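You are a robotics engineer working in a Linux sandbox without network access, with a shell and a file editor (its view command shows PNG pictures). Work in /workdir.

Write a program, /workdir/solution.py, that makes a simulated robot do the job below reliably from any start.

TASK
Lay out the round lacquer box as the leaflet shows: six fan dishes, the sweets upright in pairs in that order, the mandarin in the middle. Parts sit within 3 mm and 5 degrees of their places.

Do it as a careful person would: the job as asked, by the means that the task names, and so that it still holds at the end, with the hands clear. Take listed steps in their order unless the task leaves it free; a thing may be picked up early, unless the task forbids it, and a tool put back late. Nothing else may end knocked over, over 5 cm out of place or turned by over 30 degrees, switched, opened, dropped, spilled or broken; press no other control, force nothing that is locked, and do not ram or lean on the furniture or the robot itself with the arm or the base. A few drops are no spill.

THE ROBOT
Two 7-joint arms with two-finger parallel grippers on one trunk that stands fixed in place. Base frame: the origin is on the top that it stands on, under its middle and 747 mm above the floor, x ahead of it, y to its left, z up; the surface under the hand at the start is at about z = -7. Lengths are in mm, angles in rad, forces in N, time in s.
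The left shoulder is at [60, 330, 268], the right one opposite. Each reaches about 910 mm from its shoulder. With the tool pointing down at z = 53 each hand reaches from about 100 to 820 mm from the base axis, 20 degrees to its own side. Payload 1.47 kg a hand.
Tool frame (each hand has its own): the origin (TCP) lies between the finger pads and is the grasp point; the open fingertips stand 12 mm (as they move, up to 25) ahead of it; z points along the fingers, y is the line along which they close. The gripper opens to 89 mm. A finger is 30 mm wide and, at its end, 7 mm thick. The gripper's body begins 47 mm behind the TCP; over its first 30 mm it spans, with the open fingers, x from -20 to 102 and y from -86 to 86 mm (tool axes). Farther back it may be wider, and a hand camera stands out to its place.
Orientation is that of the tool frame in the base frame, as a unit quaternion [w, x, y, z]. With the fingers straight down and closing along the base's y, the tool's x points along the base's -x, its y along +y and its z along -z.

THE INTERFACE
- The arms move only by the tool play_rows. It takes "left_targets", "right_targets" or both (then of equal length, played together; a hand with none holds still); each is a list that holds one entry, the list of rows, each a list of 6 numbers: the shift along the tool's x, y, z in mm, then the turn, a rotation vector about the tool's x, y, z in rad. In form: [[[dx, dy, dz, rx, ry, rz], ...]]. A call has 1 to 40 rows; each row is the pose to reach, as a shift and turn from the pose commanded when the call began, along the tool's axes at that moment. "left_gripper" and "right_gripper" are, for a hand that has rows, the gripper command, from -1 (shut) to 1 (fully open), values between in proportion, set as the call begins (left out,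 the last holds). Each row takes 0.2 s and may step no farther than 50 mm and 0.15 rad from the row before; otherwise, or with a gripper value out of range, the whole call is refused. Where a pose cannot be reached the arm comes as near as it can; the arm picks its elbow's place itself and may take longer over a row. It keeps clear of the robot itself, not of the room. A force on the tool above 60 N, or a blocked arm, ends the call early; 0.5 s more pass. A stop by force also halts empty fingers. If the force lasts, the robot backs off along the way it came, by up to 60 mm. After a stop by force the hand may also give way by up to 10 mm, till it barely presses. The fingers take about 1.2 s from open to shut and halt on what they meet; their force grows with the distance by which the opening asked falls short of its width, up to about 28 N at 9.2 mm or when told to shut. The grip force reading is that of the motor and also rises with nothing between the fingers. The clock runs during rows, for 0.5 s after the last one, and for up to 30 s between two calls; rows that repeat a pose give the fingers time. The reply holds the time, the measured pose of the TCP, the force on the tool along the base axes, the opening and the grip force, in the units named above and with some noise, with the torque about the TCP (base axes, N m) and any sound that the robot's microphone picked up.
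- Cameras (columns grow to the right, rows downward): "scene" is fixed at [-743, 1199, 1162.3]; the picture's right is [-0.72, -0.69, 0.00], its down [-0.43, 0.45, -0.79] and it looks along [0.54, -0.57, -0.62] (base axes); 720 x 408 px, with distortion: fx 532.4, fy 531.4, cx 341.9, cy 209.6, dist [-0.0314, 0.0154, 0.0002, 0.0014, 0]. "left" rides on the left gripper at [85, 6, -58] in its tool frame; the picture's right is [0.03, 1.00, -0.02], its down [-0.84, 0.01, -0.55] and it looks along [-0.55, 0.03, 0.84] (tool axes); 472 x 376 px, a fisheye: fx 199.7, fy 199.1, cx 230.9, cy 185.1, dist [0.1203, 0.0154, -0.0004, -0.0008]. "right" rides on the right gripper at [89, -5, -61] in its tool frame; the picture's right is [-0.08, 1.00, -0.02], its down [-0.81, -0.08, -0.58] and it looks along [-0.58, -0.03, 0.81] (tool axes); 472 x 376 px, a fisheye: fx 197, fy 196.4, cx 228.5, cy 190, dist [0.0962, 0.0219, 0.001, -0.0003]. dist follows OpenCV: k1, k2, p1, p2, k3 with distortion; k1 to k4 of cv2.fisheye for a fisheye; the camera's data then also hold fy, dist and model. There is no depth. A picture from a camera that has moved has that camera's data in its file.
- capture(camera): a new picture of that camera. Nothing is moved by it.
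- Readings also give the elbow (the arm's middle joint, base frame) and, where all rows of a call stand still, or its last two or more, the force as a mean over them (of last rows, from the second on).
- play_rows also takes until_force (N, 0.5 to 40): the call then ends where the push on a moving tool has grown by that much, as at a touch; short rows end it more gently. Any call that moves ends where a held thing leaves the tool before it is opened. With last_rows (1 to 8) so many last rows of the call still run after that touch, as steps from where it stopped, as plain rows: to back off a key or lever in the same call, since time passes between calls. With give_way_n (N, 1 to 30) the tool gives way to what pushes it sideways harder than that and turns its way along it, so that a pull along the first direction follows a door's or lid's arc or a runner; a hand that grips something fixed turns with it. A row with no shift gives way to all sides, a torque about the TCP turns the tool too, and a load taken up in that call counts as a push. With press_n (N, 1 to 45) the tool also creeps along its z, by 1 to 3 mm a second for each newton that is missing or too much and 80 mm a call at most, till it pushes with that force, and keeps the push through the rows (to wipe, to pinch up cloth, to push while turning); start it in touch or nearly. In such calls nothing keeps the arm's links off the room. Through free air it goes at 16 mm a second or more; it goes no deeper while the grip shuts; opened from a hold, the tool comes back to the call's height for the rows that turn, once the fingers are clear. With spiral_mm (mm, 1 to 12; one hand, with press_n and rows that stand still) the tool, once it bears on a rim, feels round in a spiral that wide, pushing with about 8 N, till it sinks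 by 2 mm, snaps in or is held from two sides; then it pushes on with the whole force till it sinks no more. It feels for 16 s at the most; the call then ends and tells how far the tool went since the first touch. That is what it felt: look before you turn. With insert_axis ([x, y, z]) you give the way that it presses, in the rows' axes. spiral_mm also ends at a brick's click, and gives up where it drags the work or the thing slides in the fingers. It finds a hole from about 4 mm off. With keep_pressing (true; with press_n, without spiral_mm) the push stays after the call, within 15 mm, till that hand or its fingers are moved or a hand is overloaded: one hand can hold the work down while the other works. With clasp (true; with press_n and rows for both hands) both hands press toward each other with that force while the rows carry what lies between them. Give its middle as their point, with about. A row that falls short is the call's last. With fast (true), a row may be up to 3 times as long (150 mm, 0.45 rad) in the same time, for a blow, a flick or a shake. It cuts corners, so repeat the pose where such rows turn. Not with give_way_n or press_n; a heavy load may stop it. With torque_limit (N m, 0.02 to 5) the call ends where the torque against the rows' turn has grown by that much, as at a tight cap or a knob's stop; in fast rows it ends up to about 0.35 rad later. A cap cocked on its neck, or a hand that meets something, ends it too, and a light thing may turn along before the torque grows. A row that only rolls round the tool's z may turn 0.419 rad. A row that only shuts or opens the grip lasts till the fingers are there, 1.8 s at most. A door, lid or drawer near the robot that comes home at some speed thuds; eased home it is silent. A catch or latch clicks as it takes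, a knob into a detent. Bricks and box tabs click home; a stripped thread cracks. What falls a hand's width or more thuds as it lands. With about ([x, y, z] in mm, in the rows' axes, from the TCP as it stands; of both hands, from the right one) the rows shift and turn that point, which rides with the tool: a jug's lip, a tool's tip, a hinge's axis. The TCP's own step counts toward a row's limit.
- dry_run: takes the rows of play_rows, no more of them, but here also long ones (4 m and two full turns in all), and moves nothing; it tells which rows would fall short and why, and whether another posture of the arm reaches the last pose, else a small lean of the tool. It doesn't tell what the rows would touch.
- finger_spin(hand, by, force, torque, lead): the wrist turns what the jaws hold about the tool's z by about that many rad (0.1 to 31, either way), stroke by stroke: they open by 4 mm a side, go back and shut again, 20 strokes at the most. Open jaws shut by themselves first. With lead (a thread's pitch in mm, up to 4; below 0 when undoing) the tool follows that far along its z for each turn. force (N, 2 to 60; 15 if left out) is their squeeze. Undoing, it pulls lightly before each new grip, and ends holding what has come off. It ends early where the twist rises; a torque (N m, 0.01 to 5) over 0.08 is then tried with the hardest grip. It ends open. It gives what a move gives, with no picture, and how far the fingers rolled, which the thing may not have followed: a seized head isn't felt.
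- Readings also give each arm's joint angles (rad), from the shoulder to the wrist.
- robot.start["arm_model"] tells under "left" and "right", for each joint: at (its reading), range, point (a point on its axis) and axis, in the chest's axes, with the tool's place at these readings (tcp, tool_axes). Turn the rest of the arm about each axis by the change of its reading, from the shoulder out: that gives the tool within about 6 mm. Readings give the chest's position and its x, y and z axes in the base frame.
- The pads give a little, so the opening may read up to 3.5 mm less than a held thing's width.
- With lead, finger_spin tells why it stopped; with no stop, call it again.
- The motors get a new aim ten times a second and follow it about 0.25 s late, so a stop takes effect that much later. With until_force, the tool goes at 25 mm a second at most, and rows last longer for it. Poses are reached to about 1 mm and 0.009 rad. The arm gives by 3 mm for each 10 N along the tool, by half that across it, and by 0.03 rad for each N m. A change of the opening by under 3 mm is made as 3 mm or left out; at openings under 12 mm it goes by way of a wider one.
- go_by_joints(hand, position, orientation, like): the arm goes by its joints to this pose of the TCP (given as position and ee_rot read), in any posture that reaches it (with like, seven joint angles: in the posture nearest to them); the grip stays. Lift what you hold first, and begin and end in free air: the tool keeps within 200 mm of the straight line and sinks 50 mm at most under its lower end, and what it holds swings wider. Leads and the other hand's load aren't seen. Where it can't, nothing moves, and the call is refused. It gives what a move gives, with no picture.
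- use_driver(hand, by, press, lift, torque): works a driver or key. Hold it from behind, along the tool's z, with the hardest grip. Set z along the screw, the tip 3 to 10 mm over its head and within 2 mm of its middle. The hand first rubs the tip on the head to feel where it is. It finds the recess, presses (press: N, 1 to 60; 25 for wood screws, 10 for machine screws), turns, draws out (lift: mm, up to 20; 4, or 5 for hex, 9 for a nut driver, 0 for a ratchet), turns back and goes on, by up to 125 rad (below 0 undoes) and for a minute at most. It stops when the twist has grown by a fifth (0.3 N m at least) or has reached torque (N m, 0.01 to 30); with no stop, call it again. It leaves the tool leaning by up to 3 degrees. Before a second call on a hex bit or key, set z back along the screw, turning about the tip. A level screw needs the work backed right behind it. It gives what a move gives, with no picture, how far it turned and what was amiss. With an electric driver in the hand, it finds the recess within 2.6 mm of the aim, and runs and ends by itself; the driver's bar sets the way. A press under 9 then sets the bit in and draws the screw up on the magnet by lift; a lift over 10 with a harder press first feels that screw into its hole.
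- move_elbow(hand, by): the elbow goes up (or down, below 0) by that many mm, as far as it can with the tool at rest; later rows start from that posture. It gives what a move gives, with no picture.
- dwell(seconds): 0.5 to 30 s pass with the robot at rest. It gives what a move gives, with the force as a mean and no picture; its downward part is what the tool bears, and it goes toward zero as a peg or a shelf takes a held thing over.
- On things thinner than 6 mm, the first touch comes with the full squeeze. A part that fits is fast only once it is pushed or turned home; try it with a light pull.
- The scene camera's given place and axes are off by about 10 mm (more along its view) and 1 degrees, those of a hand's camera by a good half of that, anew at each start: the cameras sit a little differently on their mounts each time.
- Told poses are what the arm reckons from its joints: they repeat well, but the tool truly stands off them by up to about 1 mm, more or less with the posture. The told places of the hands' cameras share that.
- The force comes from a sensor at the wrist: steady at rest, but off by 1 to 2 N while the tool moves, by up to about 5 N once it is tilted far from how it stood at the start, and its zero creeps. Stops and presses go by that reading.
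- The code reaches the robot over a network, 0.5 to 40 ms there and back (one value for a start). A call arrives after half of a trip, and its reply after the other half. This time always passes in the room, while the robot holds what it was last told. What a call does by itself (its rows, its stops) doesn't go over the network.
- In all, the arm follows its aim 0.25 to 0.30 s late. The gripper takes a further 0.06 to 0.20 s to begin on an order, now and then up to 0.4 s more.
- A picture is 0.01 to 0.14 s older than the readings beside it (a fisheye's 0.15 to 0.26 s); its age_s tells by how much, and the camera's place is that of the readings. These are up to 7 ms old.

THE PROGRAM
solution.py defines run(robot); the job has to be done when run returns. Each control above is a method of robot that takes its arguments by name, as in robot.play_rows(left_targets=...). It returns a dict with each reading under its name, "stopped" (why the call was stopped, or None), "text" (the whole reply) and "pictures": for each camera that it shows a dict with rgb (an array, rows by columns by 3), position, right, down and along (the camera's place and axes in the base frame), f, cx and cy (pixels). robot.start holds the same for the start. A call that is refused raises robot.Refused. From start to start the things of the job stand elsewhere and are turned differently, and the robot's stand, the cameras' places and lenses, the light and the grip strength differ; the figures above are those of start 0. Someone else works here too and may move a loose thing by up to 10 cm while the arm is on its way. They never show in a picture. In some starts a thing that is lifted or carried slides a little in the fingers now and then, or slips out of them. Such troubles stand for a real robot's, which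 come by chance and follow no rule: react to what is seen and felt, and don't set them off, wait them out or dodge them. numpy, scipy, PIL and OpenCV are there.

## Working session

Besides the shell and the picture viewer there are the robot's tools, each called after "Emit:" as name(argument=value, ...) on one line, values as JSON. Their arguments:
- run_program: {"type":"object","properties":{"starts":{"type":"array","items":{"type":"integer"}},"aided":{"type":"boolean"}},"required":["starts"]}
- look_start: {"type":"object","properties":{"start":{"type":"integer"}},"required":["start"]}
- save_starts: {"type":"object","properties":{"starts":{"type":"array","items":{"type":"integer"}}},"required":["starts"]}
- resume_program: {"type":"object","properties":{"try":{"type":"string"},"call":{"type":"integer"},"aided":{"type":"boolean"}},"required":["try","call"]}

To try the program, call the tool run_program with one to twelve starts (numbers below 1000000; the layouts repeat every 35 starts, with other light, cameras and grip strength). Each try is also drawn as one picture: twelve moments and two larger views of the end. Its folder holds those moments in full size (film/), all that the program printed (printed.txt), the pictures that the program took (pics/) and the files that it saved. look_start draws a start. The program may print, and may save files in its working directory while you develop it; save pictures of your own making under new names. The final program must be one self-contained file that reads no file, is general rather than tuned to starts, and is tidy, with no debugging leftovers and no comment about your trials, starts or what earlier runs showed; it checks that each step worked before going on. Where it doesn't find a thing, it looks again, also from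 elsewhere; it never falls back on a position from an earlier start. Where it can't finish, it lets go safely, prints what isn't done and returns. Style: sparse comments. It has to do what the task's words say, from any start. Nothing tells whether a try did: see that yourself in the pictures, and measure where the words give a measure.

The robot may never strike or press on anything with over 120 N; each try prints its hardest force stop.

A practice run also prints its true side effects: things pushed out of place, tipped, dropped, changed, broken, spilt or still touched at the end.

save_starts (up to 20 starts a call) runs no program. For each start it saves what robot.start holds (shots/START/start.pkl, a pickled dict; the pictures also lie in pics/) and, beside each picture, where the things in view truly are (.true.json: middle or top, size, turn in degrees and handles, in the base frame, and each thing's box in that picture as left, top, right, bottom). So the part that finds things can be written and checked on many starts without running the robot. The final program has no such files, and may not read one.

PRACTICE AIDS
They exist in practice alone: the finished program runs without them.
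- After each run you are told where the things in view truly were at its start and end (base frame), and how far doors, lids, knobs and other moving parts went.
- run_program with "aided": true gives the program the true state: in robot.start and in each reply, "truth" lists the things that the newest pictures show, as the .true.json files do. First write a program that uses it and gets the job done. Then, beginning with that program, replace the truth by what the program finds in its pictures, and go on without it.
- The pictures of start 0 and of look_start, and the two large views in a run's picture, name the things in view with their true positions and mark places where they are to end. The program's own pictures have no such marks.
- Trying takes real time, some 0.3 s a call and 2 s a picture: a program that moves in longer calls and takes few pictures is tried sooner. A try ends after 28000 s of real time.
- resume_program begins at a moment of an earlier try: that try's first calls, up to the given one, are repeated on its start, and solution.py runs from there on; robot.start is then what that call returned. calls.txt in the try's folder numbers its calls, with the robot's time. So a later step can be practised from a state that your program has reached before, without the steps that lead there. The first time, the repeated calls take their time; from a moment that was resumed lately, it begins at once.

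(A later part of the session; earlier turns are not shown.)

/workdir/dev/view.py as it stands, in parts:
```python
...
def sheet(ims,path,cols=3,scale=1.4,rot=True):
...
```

```bash
cd /workdir; ls; ls runs | tail -20; ls runs/011_start0 runs/011_start0/pics | head -80; cat dev/cam.py; cat dev/view.py; cat dev/collect1.py; cat dev/rec.py
```

```text
dev
pics
runs
shots
solution.py
src
start0
tmp
002_start1
004_start0
005_start0
006_start0
007_start0
008_start0
009_start0
010_start0
011_start0
011_start1
011_start15
011_start19
011_start7
011_start9
runs/011_start0:
calls.txt
film
film.png
log.pkl
pics
printed.txt
solution.py

runs/011_start0/pics:
000_left.json
000_left.png
000_right.json
000_right.png
000_scene.json
000_scene.png
008_left.json
008_left.png
011_left.json
011_left.png
013_left.json
013_left.png
016_left.json
016_left.png
018_left.json
018_left.png
021_left.json
021_left.png
025_left.json
025_left.png
028_left.json
028_left.png
030_left.json
030_left.png
035_right.json
035_right.png
037_right.json
037_right.png
040_right.json
040_right.png
042_right.json
042_right.png
045_right.json
045_right.png
047_right.json
047_right.png
051_right.json
051_right.png
054_right.json
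054_right.png
056_right.json
056_right.png
import numpy as np, cv2
class Cam:
    def __init__(s,p):
        s.p=np.array(p['position'],float); R=np.array([p['right'],p['down'],p['along']],float).T
        u,_,v=np.linalg.svd(R); s.R=u@v
        s.f=np.array([p['f'],p['fy']]); s.c=np.array([p['cx'],p['cy']]); s.k=np.array(p['dist'],float); s.fish=p['model']=='fisheye'; s.rgb=p['rgb']
    def proj(s,P):
        Q=(np.asarray(P,float)-s.p)@s.R
        if s.fish:
            r=np.hypot(Q[...,0],Q[...,1])+1e-9; t=np.arctan2(r,Q[...,2]); t2=t*t
            d=t*(1+t2*(s.k[0]+t2*(s.k[1]+t2*(s.k[2]+t2*s.k[3]))))
            return Q[...,:2]*(d/r)[...,None]*s.f+s.c
        x=Q[...,0]/Q[...,2];y=Q[...,1]/Q[...,2];r2=x*x+y*y;k=s.k
        g=1+r2*(k[0]+r2*(k[1]+r2*k[4]))
        return np.stack([x*g+2*k[2]*x*y+k[3]*(r2+2*x*x),y*g+k[2]*(r2+2*y*y)+2*k[3]*x*y],-1)*s.f+s.c
    def ray(s,uv):
        m=(np.asarray(uv,float)-s.c)/s.f; d=np.linalg.norm(m,axis=-1)+1e-12; t=d.copy()
        for _ in range(20):
            t2=t*t; t=t-(t*(1+t2*(s.k[0]+t2*(s.k[1]+t2*(s.k[2]+t2*s.k[3]))))-d)/(1+t2*(3*s.k[0]+t2*(5*s.k[1]+t2*7*s.k[2])))
        v=np.concatenate([m*(np.sin(t)/d)[...,None],np.cos(t)[...,None]],-1)
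        return v@s.R.T
    def plane(s,o,ex,ey,w,h):
        g=np.stack(np.meshgrid(np.arange(w),np.arange(h)),-1).astype(float)
        uv=s.proj(np.array(o)+g[...,:1]*np.array(ex)+g[...,1:]*np.array(ey)).astype(np.float32)
        return cv2.remap(s.rgb,uv[...,0],uv[...,1],cv2.INTER_CUBIC)
def tri(cs,uvs):
    A=np.zeros((3,3));b=np.zeros(3)
    for c,uv in zip(cs,uvs):
        d=c.ray(uv);M=np.eye(3)-np.outer(d,d);A+=M;b+=M@c.p
    return np.linalg.solve(A,b)
import sys,pickle,numpy as np,cv2
from PIL import Image
def pics(run):
    out=[]
    for i,(tag,r) in enumerate(pickle.load(open(f'/workdir/runs/{run}/log.pkl','rb'))):
        for c,p in r.get('pictures',{}).items():
            if tag!='start': out.append((i,tag,c,p))
    return out
def sheet(ims,path,cols=3,scale=1.4,rot=True):
    o=[]
    for t,im in ims:
        if rot: im=im[::-1,::-1]
        im=cv2.resize(np.ascontiguousarray(im),None,fx=scale,fy=scale,interpolation=cv2.INTER_CUBIC)
        cv2.putText(im,str(t),(5,22),0,0.7,(255,255,0),2); o.append(im)
    H=max(i.shape[0] for i in o);W=max(i.shape[1] for i in o)
    o=[np.pad(i,((0,H-i.shape[0]),(0,W-i.shape[1]),(0,0))) for i in o]
    while len(o)%cols: o.append(o[0]*0)
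    Image.fromarray(np.vstack([np.hstack(o[i:i+cols]) for i in range(0,len(o),cols)])).save(path)
if __name__=='__main__':
    P=pics(sys.argv[1]); sel=eval(sys.argv[2]) if len(sys.argv)>2 else range(len(P))
    sheet([(f'{k} {P[k][1]}',P[k][3]['rgb']) for k in sel],'/workdir/tmp/a.png',int(sys.argv[3]) if len(sys.argv)>3 else 3,float(sys.argv[4]) if len(sys.argv)>4 else 1.4)
import numpy as np
from scipy.spatial.transform import Rotation as Rot
def frame(yaw,tilt): return Rot.from_euler('ZY',[yaw,np.pi+tilt]).as_matrix()
class Hand:
    def __init__(s,robot,name):
        s.r=robot; s.n=name; s.side=1 if name=='left' else -1; s.base=np.array([60.,330*s.side]); s.read(robot.start)
    def read(s,r):
        q=r[s.n+'_ee_rot']; s.p=np.array(r[s.n+'_position']); s.R=Rot.from_quat([*q[1:],q[0]]).as_matrix(); s.q=np.array(r[s.n+'_joint angles'])
    def az(s,p): return np.arctan2(p[...,1]-s.base[1],p[...,0]-s.base[0])
    def pose(s):
        yaw=np.arctan2(-s.R[0,1],s.R[1,1]); g=np.pi+s.side*s.q[6]
        rho=(yaw-s.az(s.p)-g+np.pi)%(2*np.pi)-np.pi+g
        return np.r_[s.p,rho,np.arctan2(s.R[2,0],-s.R[2,2])]
    def Rof(s,P): return frame(s.az(P)+P[3],P[4])
    def go(s,P,grip=None,polar=True):
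        a=s.pose(); P=np.array(P,float)
        def pol(P): return np.r_[np.hypot(*(P[:2]-s.base)),s.az(P),P[2:]]
        def cart(Q): return np.r_[s.base+Q[0]*np.array([np.cos(Q[1]),np.sin(Q[1])]),Q[2:]]
        A,B=pol(a),pol(P)
        n=int(max(abs(B[1]-A[1])*max(A[0],B[0])+np.hypot(B[0]-A[0],B[2]-A[2]),1)/40+0.99); n=max(n,int((abs(B[1]-A[1]+B[3]-A[3])+abs(B[4]-A[4]))/0.13+0.99),1)
        path=[cart(A+(B-A)*(i+1)/n) for i in range(n)]
        while path:
            part,path=path[:21],path[21:]
            if not path: part=part+[part[-1]]
            rows=[[float(v) for v in np.r_[s.R.T@(Q[:3]-s.p),Rot.from_matrix(s.R.T@s.Rof(Q)).as_rotvec()]] for Q in part]
            k={s.n+'_targets':[rows]}
            if grip is not None: k[s.n+'_gripper']=grip
            r=s.r.play_rows(**k); s.read(r)
            if r['stopped']: print('STOP',r['stopped'])
        print(s.n,np.round(P,2),'err',np.round(s.pose()-P,2),'J',np.round(s.q,2))
    def polar(s,r,az,z,rho,tilt): return np.r_[s.base+r*np.array([np.cos(az),np.sin(az)]),z,rho,tilt]
    def cap(s): return s.r.capture(camera=s.n)
def run(robot):
    H=[Hand(robot,n) for n in('left','right')]
    box=[t for t in robot.start['truth'] if 'box' in t['name']][0]['centre']
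    for h in H:
        a=h.pose(); a[2]=320; h.go(a); h.go(h.polar(400,1.1*h.side,320,np.pi,0.25))
    for h in H:
        h.cap()
        for az in (0.1,-0.85):
            h.go(h.polar(410,az*h.side,320,np.pi,0.25)); h.cap()
        d=np.hypot(*(np.array(box[:2])-h.base))
        if d<700:
            for rho,tilt,dist in ((np.pi,0.2,260),(np.pi/2,0.6,200),(np.pi*0.3,0.0,190),(np.pi*1.2,0.6,170),(np.pi*1.6,0.1,190),(np.pi*1.5,0.7,250)):
                P=np.r_[box[:2],0,rho,tilt]
                for _ in range(8):
                    R=h.Rof(P); look=R@np.array([-0.42,0,0.91])
                    P[:3]=np.array(box)-look*dist-R@[87,0,-60]
                    r=np.hypot(*(P[:2]-h.base)); P[:2]=h.base+(P[:2]-h.base)*np.clip(r,260,640)/r
                    P[0]=min(P[0],430); P[2]=max(P[2],90)
                h.go(P); h.cap()
            a=h.pose(); a[2]=320; h.go(a)
        h.go(h.polar(400,1.1*h.side,320,np.pi,0.25))


# ---- development recorder (not part of the final program) ----
import pickle as _pickle, traceback as _tb
class _Rec:
    def __init__(s, robot):
        s._r = robot; s.start = robot.start; s.Refused = robot.Refused; s.log = [('start', {}, robot.start)]
    def __getattr__(s, name):
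        f = getattr(s._r, name)
        def call(**k):
            try: r = f(**k)
            except s._r.Refused as e:
                s.log.append((name, k, {'refused': str(e)})); raise
            s.log.append((name, k, r)); return r
        return call
_run = run
def run(robot):
    rec = _Rec(robot)
    try: _run(rec)
    except Exception:
        print(_tb.format_exc())
    finally:
        for n, k, r in rec.log[1:]:
            for p in r.get('pictures', {}).values(): p['rgb'] = None
        _pickle.dump(rec.log, open('log.pkl', 'wb'))
```

View /workdir/start0/pics/000_scene.png

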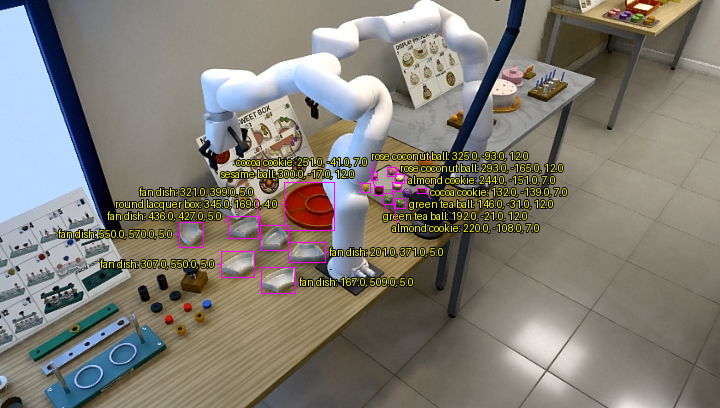

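```bash
cd /workdir; cat > dev/load.py <<'E'
import pickle,numpy as np,glob,os,json
from PIL import Image
def load(run):
    d=f'/workdir/runs/{run}'
    log=pickle.load(open(d+'/log.pkl','rb'))
    files=sorted(f for f in glob.glob(d+'/pics/*.png') if not os.path.basename(f).startswith('000'))
    k=0
    for n,kw,r in log[1:]:
        for c,p in r.get('pictures',{}).items():
            assert files[k].endswith(c+'.png'),(files[k],c)
            p['rgb']=np.array(Image.open(files[k]).convert('RGB')); p['file']=files[k]; k+=1
    return log
def caps(log):
    out=[];last=log[0][2]
    for i,(n,kw,r) in enumerate(log):
        if 'left_position' in r: last=r
        if i:
            for c,p in r.get('pictures',{}).items(): out.append(dict(i=i,cam=c,pic=p,read=last,truth=r.get('truth')))
    return out
E
cat > tmp/v.py <<'E'
import sys; sys.path.insert(0,'/workdir/dev')
from load import *; from view import sheet
L=load(sys.argv[1]); C=caps(L)
sel=eval(sys.argv[2]) if len(sys.argv)>2 else range(len(C))
sheet([(f"{k} {C[k]['cam']}",C[k]['pic']['rgb']) for k in sel],'/workdir/tmp/a.png',int(sys.argv[3]) if len(sys.argv)>3 else 4,float(sys.argv[4]) if len(sys.argv)>4 else 1.0)
E
python tmp/v.py 011_start0 "[0,1,2,9,10,11]" 3 1.4; cat runs/011_start0/printed.txt | head -40
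```

```text
left [462.4  443.1  320.     6.01  -0.  ] err [ 0.1 -0.3  0.2  0.   0. ] J [-1.09 -0.29  0.71  1.99  0.19  1.37  2.7 ]
left [2.4144e+02 6.8648e+02 3.2000e+02 3.1400e+00 2.5000e-01] err [ 0.16  0.12 -0.2  -0.   -0.  ] J [-1.02 -0.47 -0.06  2.3  -0.04  1.06  0.03]
right [462.2   22.8  320.     5.57  -0.  ] err [-0.6 -0.5  0.6 -0.  -0. ] J [ 0.57  0.19  0.17  1.54 -0.03  1.41 -2.4 ]
right [ 2.4144e+02 -6.8648e+02  3.2000e+02  3.1400e+00  2.5000e-01] err [ 0.16 -1.52  0.5   0.    0.  ] J [-0.59 -0.52 -0.42  2.29 -0.26  1.09  0.21]
left [4.6795e+02 3.7093e+02 3.2000e+02 3.1400e+00 2.5000e-01] err [ 0.55  0.17 -0.5   0.    0.  ] J [-0.52 -0.46  0.35  2.27  0.2   1.07 -0.16]
left [3.3059e+02 2.1980e+01 3.2000e+02 3.1400e+00 2.5000e-01] err [-1.79  0.32  0.6  -0.   -0.  ] J [ 0.01 -0.59  0.66  2.25  0.44  1.15 -0.36]
left [3.3340e+02 1.7556e+02 1.8149e+02 3.1400e+00 2.0000e-01] err [ 0.5   0.44  0.21 -0.    0.  ] J [-0.04 -0.76  0.55  2.79  0.52  0.88 -0.4 ]
left [365.71 237.29 103.     1.57   0.6 ] err [-0.01 -0.19  0.2   0.   -0.  ] J [ 0.24 -0.13 -0.28  2.63  0.66  0.97 -2.37]
left [351.5  172.11 116.9    0.94   0.  ] err [0.1  0.39 0.   0.   0.01] J [ 0.42 -0.28  0.08  2.68  0.04  0.75 -2.23]
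left [278.65 169.35  90.     3.77   0.6 ] err [12.35 -0.45  4.2  -0.48 -0.1 ] J [ 0.99 -0.78 -0.79  3.15 -1.47  0.41  1.11]
left [3.4037e+02 1.5115e+02 1.1562e+02 5.0300e+00 1.0000e-01] err [ 0.53  0.35  0.68 -0.   -0.  ] J [ 1.2  -0.3  -0.6   2.64 -0.35  0.83  2.2 ]
left [277.08 103.81 143.71   4.71   0.7 ] err [-0.48 -1.11 -0.01  0.01  0.  ] J [ 1.38 -0.19 -0.16  2.57 -0.71  1.2   2.42]
left [276.6  102.7  320.     4.72   0.7 ] err [ 0.1  1.  -0.1 -0.  -0. ] J [ 1.46 -0.42 -0.14  2.27 -0.65  1.68  2.17]
left [2.4144e+02 6.8648e+02 3.2000e+02 3.1400e+00 2.5000e-01] err [ 0.06  1.22  0.6  -0.   -0.  ] J [ 0.62 -1.36 -0.84  2.17 -1.14  1.85  0.91]
right [ 4.6795e+02 -3.7093e+02  3.2000e+02  3.1400e+00  2.5000e-01] err [-0.45  0.33  0.2   0.   -0.01] J [-0.06 -0.43 -0.03  2.26 -0.01  1.06  0.01]
right [ 3.3059e+02 -2.1980e+01  3.2000e+02  3.1400e+00  2.5000e-01] err [ 0.21  0.28 -0.7  -0.   -0.  ] J [ 0.43 -0.46  0.35  2.27  0.2   1.07 -0.16]
right [3.3839e+02 1.5743e+02 1.8149e+02 3.1400e+00 2.0000e-01] err [0.41 0.37 0.41 0.   0.01] J [ 0.54  0.25  0.55  1.97 -0.19  0.76  0.13]
right [279.12 196.42 103.     1.57   0.6 ] err [-0.02 -0.32  0.4  -0.   -0.  ] J [ 1.22  0.58  0.21  1.67 -0.76  1.18  2.2 ]
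right [341.97 175.53 116.9    0.94   0.  ] err [-0.37  0.17 -0.1  -0.   -0.  ] J [ 0.84  0.49  0.25  1.73 -0.14  0.94  2.29]
right [347.75 102.71  90.     3.77   0.6 ] err [-0.95  0.19 -0.5   0.    0.  ] J [-0.34  0.66  1.12  2.38 -0.73  0.12 -0.32]
right [3.6293e+02 1.6470e+02 1.1562e+02 5.0300e+00 1.0000e-01] err [ 0.47 -0.5   0.38 -0.    0.  ] J [ 0.1   0.96  1.23  1.63 -0.84  1.24 -1.41]
right [417.99 109.55 143.71   4.71   0.7 ] err [-0.59 -0.45  0.19  0.    0.  ] J [-0.3   1.17  1.37  1.67 -0.47  1.14 -1.41]
right [417.4  109.1  320.     4.72   0.7 ] err [-0.8   0.8   0.   -0.01 -0.  ] J [-0.26  1.    1.56  1.4  -0.33  1.46 -1.31]
right [ 2.4144e+02 -6.8648e+02  3.2000e+02  3.1400e+00  2.5000e-01] err [-0.94  1.08 -0.7  -0.    0.  ] J [-2.83  1.03  2.26  2.23 -0.91  1.51  0.74]
```

View /workdir/tmp/a.png

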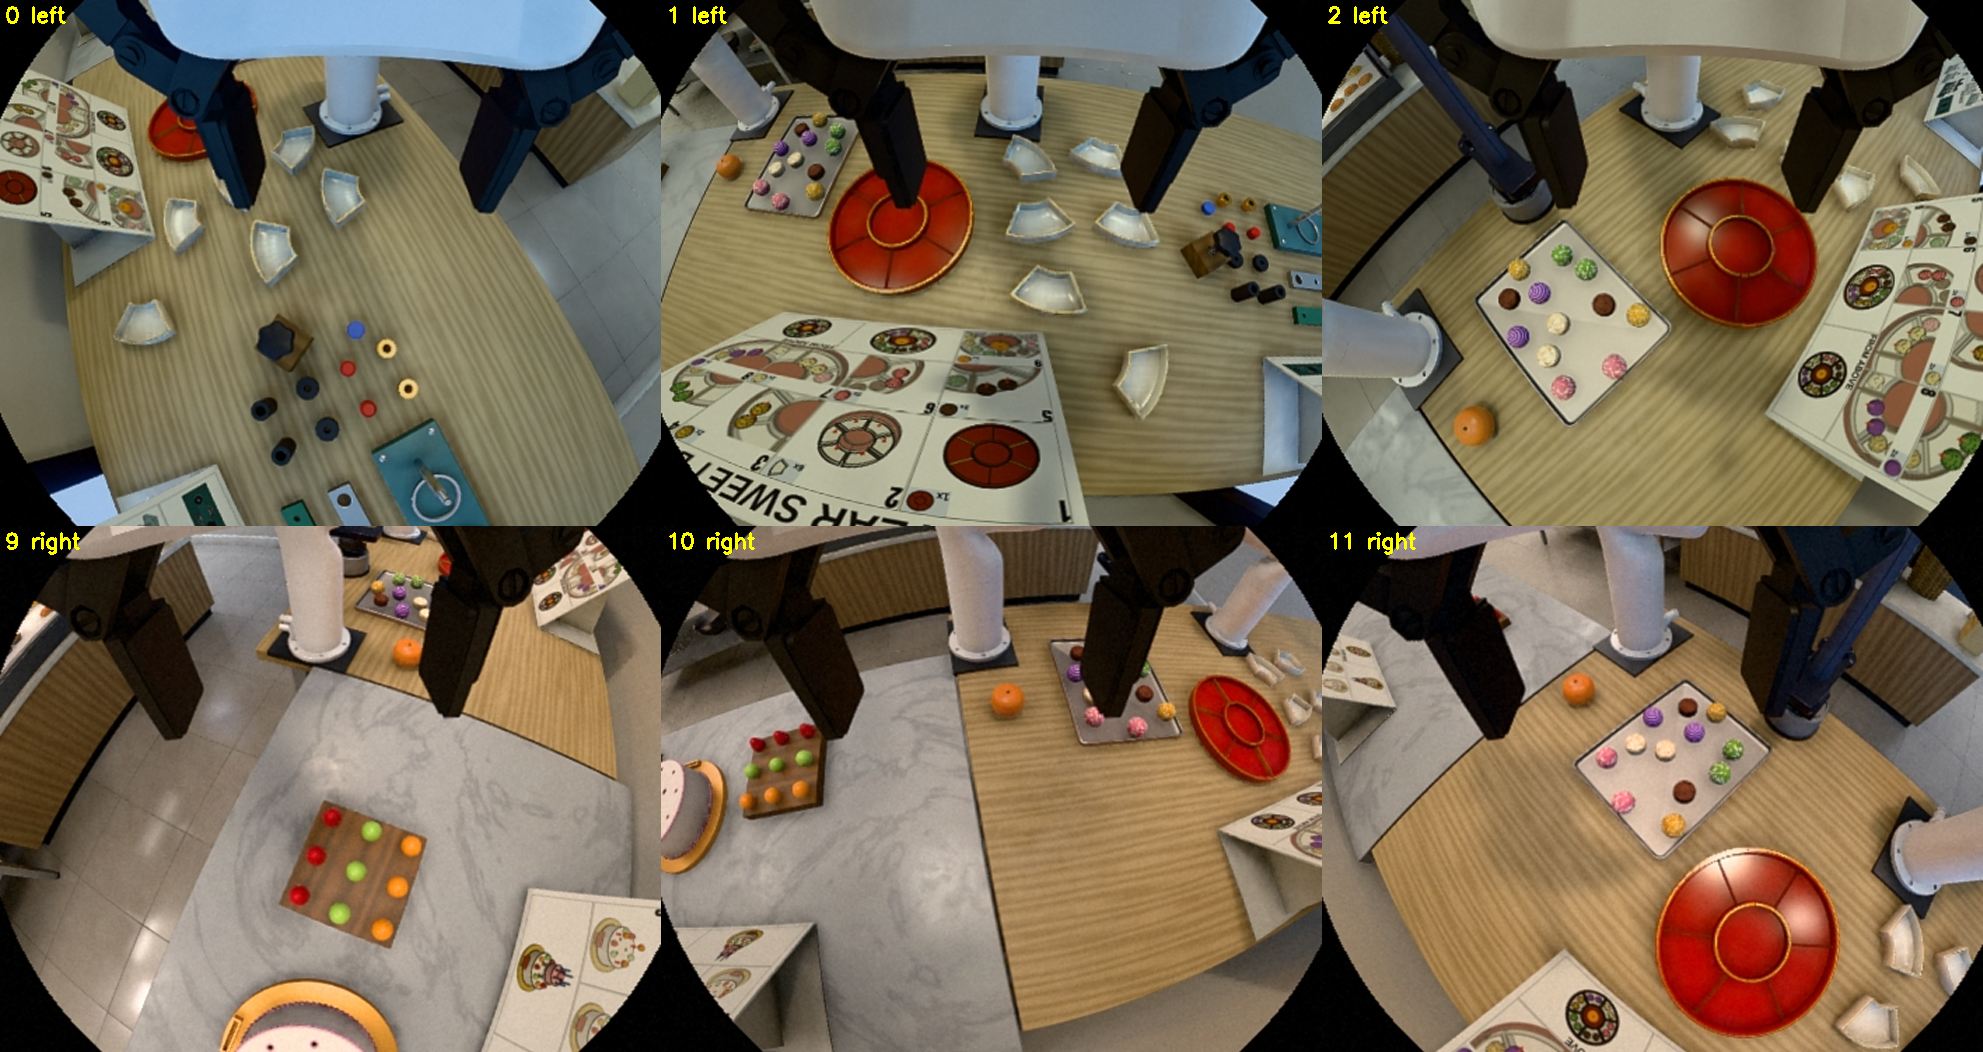

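```bash
cd /workdir; cat > tmp/v2.py <<'E'
import sys; sys.path.insert(0,'/workdir/dev')
from load import *; from view import sheet
ims=[]
for s in (1,7,9,15,19):
    C=caps(load(f'011_start{s}'))
    l=[c for c in C if c['cam']=='left'][:3]; r=[c for c in C if c['cam']=='right'][:3]
    for c in l[1:]+r[1:]: ims.append((f"{s} {c['cam']}",c['pic']['rgb']))
sheet(ims,'/workdir/tmp/a.png',4,1.0)
E
python tmp/v2.py
```

```text
(no output)
```

View /workdir/tmp/a.png

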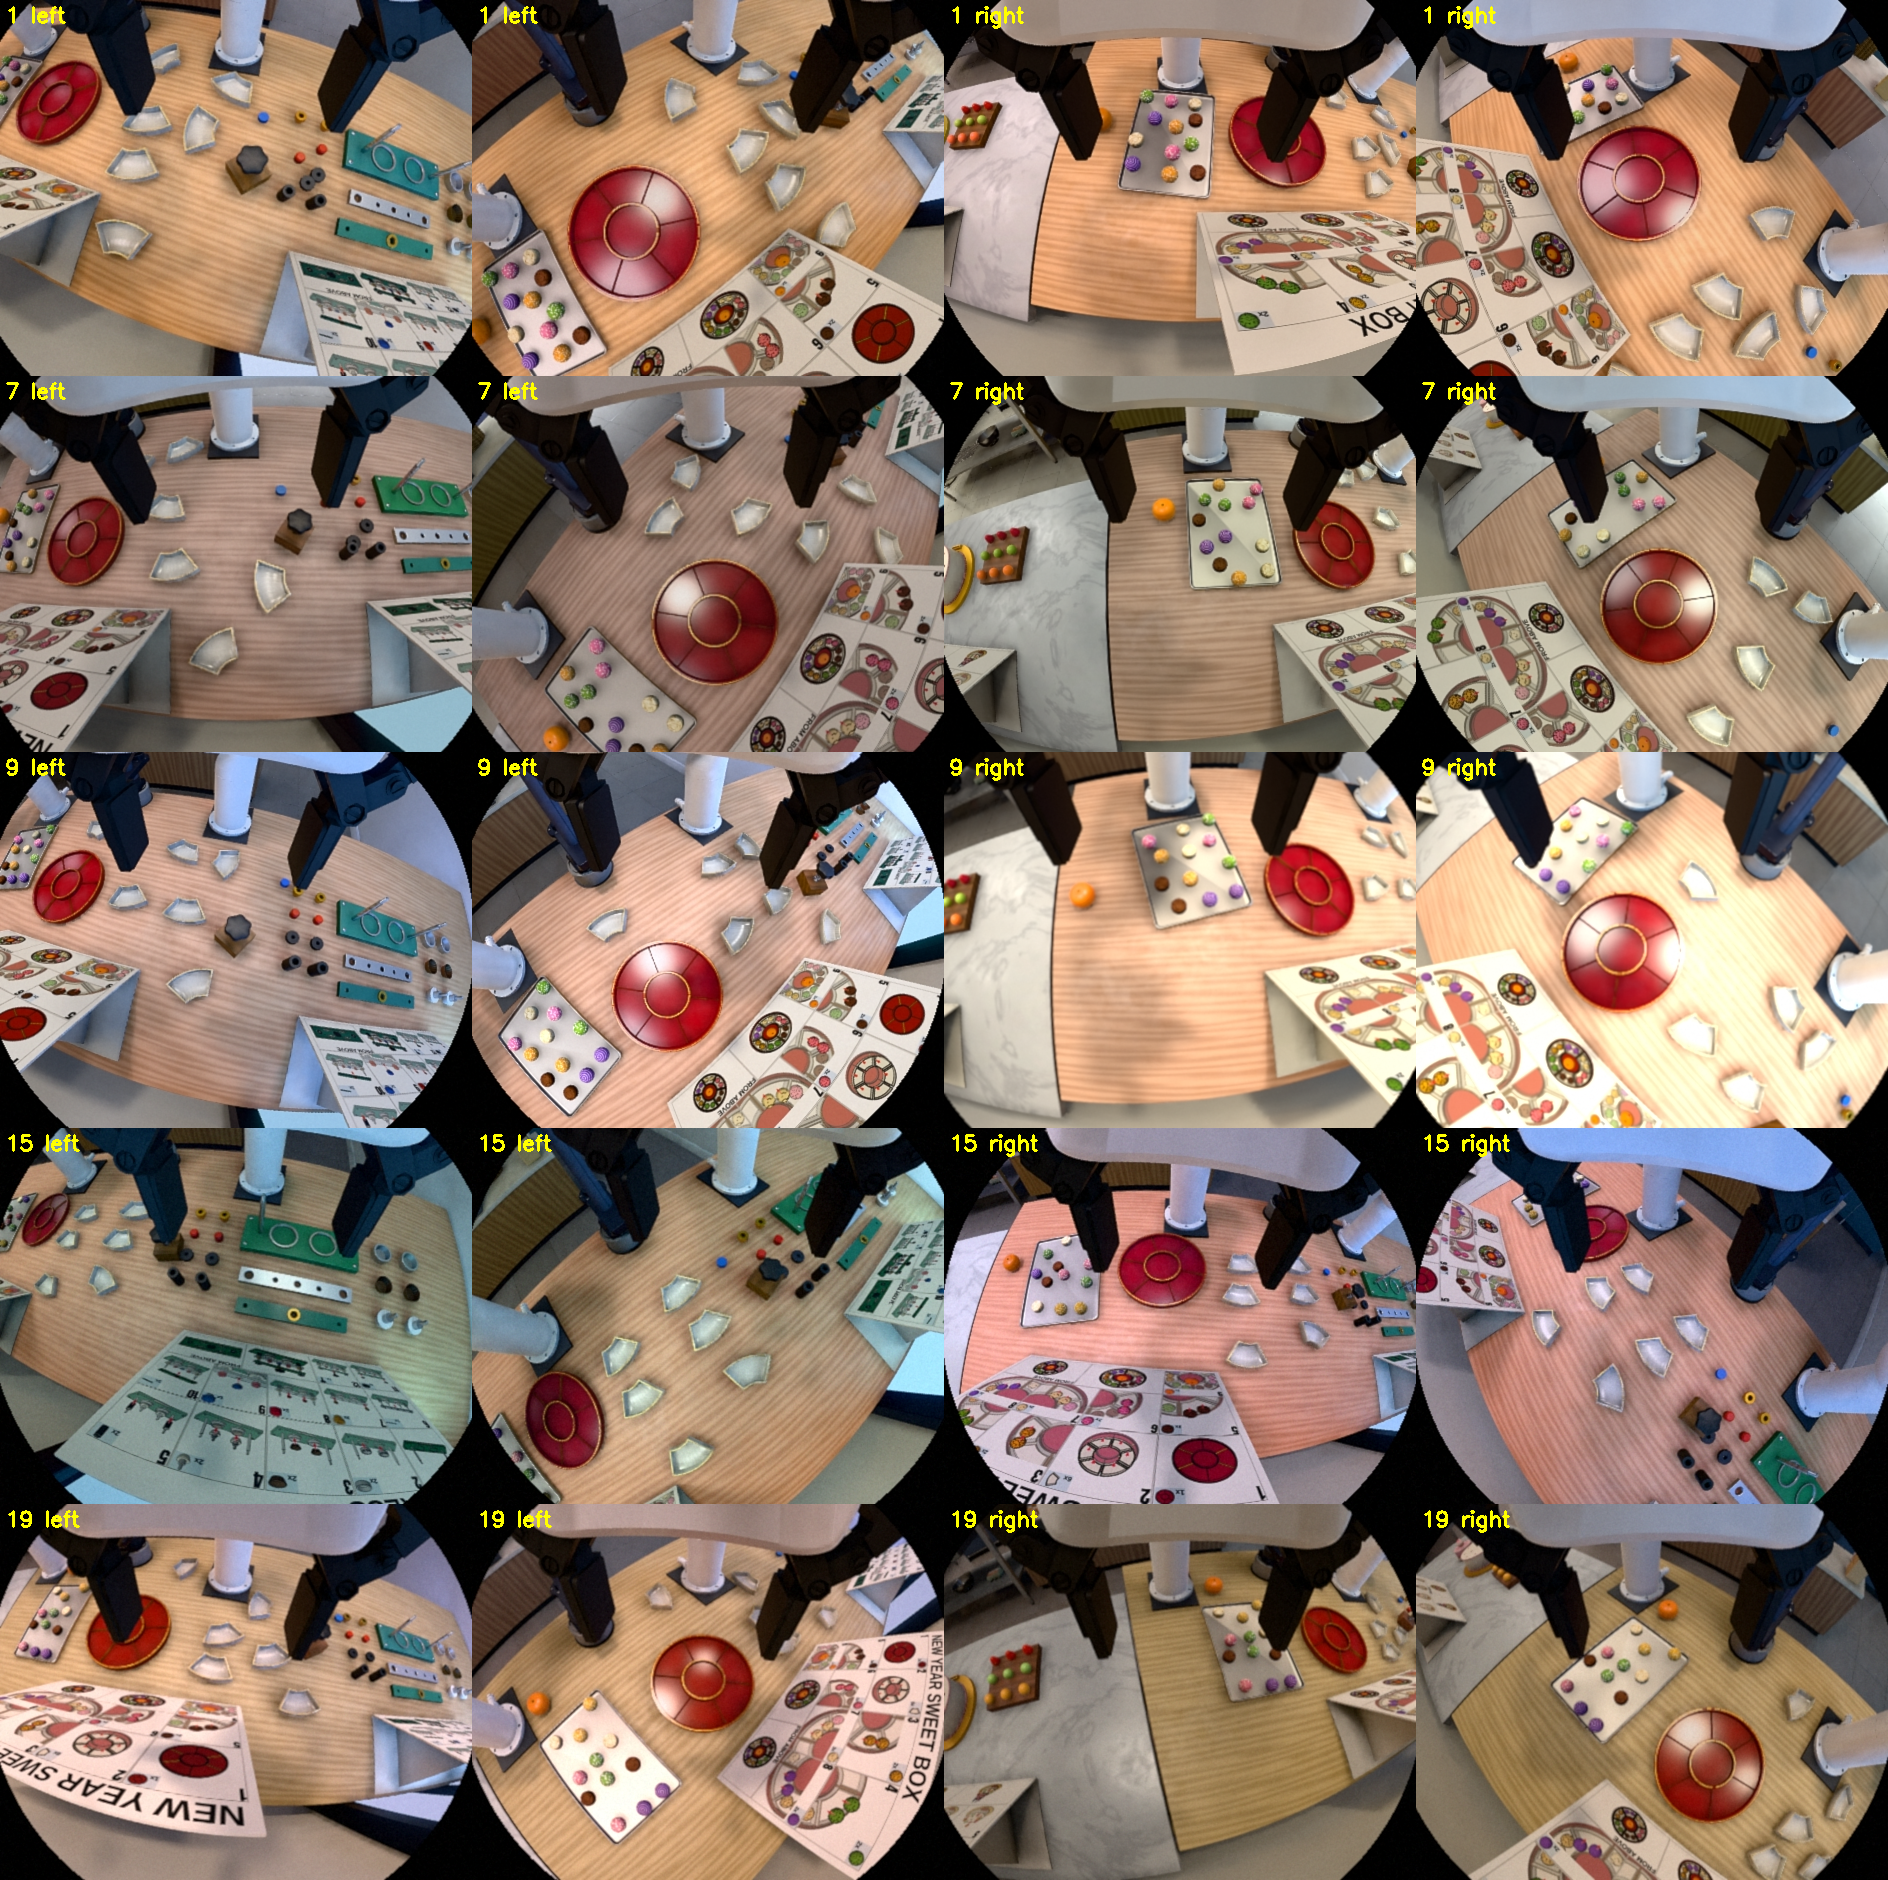

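```bash
cd /workdir; cat > tmp/v2.py <<'E'
import sys; sys.path.insert(0,'/workdir/dev')
from load import *; from view import sheet
ims=[]
for s,cam,ks in ((9,'right',(3,4,5)),(15,'right',(3,5,7)),(1,'left',(3,4,7))):
    C=[c for c in caps(load(f'011_start{s}')) if c['cam']==cam]
    for k in ks: ims.append((f"{s} {cam}{k}",C[k]['pic']['rgb']))
sheet(ims,'/workdir/tmp/a.png',3,1.35)
E
python tmp/v2.py; python - <<'E'
import pickle
for s in (0,1,9,15,19):
    st=pickle.load(open(f'/workdir/shots/{s}/start.pkl','rb'))
    print(s,st['left_position'],st['right_position'],st['left_ee_rot'])
print(st['arm_model']['left'])
import sys; sys.path.insert(0,'/workdir/dev')
from load import *
C=caps(load('011_start0'))
print(C[2]['truth'][:3]); print({k:v for k,v in C[2]['pic'].items() if k!='rgb'})
E
```

```text
0 [462.4, 443.1, 272.6] [462.2, 22.8, 280.9] [0.0, -0.001, 1.0, 0.0]
1 [463.0, -8.3, 253.7] [68.3, -730.4, 333.1] [0.0, 0.0, 1.0, 0.0]
9 [459.3, 54.7, 215.7] [490.9, -435.3, 245.3] [0.0, 0.0, 1.0, 0.0]
15 [454.2, -90.0, 257.2] [67.9, -730.7, 304.0] [0.0, 0.0, 1.0, 0.0]
19 [463.2, 265.5, 254.5] [375.4, -112.3, 311.9] [0.001, -0.001, 1.0, -0.002]
{'at': [1.57516, -0.7086, -1.13167, 2.1567, -0.6428, 1.37672, -2.44102], 'range': [[-3.05433, 3.05433], [-2.02458, 2.05949], [-3.05433, 3.05433], [-0.05236, 3.15905], [-3.05433, 3.05433], [-1.65806, 3.10669], [-3.05433, 3.05433]], 'point': [[60.0, 330.0, 0.0], [60.0, 330.0, 0.0], [60.8, 520.7, 222.5], [108.3, 503.5, 237.0], [404.5, 315.0, 233.1], [404.5, 315.0, 233.1], [462.9, 265.8, 136.4]], 'axis': [[0.0, 0.0, -1.0], [1.0, -0.0044, 0.0], [-0.0029, -0.6508, -0.7592], [0.4282, 0.6853, -0.5891], [-0.7513, 0.6322, 0.1893], [0.6437, 0.7652, -0.0006], [-0.0025, 0.0028, 1.0]], 'slides': [False, False, False, False, False, False, False],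 'tcp': [463.3, 265.4, -13.4], 'tool_axes': [[-1.0, -0.0011, -0.0025], [-0.0011, 1.0, -0.0029], [0.0025, -0.0028, -1.0]]}
[{'name': 'round lacquer box', 'centre': [345.0, 169.0, 4.0], 'size': [255.0, 255.0, 20.0], 'yaw': -86.0, 'tilt': 0, 'foot_top_z': [-7.0, 14.0]}, {'name': 'fan dish', 'centre': [201.0, 371.0, 5.0], 'size': [113.0, 68.0, 24.0], 'yaw': 47.0, 'tilt': 0, 'foot_top_z': [-7.0, 17.0]}, {'name': 'fan dish', 'centre': [167.0, 509.0, 5.0], 'size': [113.0, 68.0, 24.0], 'yaw': -104.0, 'tilt': 0, 'foot_top_z': [-7.0, 17.0]}]
{'position': array([367.6, -33.6, 399. ]), 'right': array([-0.7392, -0.6729,  0.0244]), 'down': array([-0.6315,  0.7054,  0.322 ]), 'along': array([-0.2339,  0.2226, -0.9464]), 'f': 199.7, 'cx': 230.9, 'cy': 185.1, 'fy': 199.1, 'dist': array([ 0.1203,  0.0154, -0.0004, -0.0008]), 'model': 'fisheye', 'age_s': 0.247, 'file': '/workdir/runs/011_start0/pics/013_left.png'}Traceback (most recent call last):
  File "/workdir/tmp/v2.py", line 6, in <module>
    for k in ks: ims.append((f"{s} {cam}{k}",C[k]['pic']['rgb']))
                                             ~^^^
IndexError: list index out of range
```

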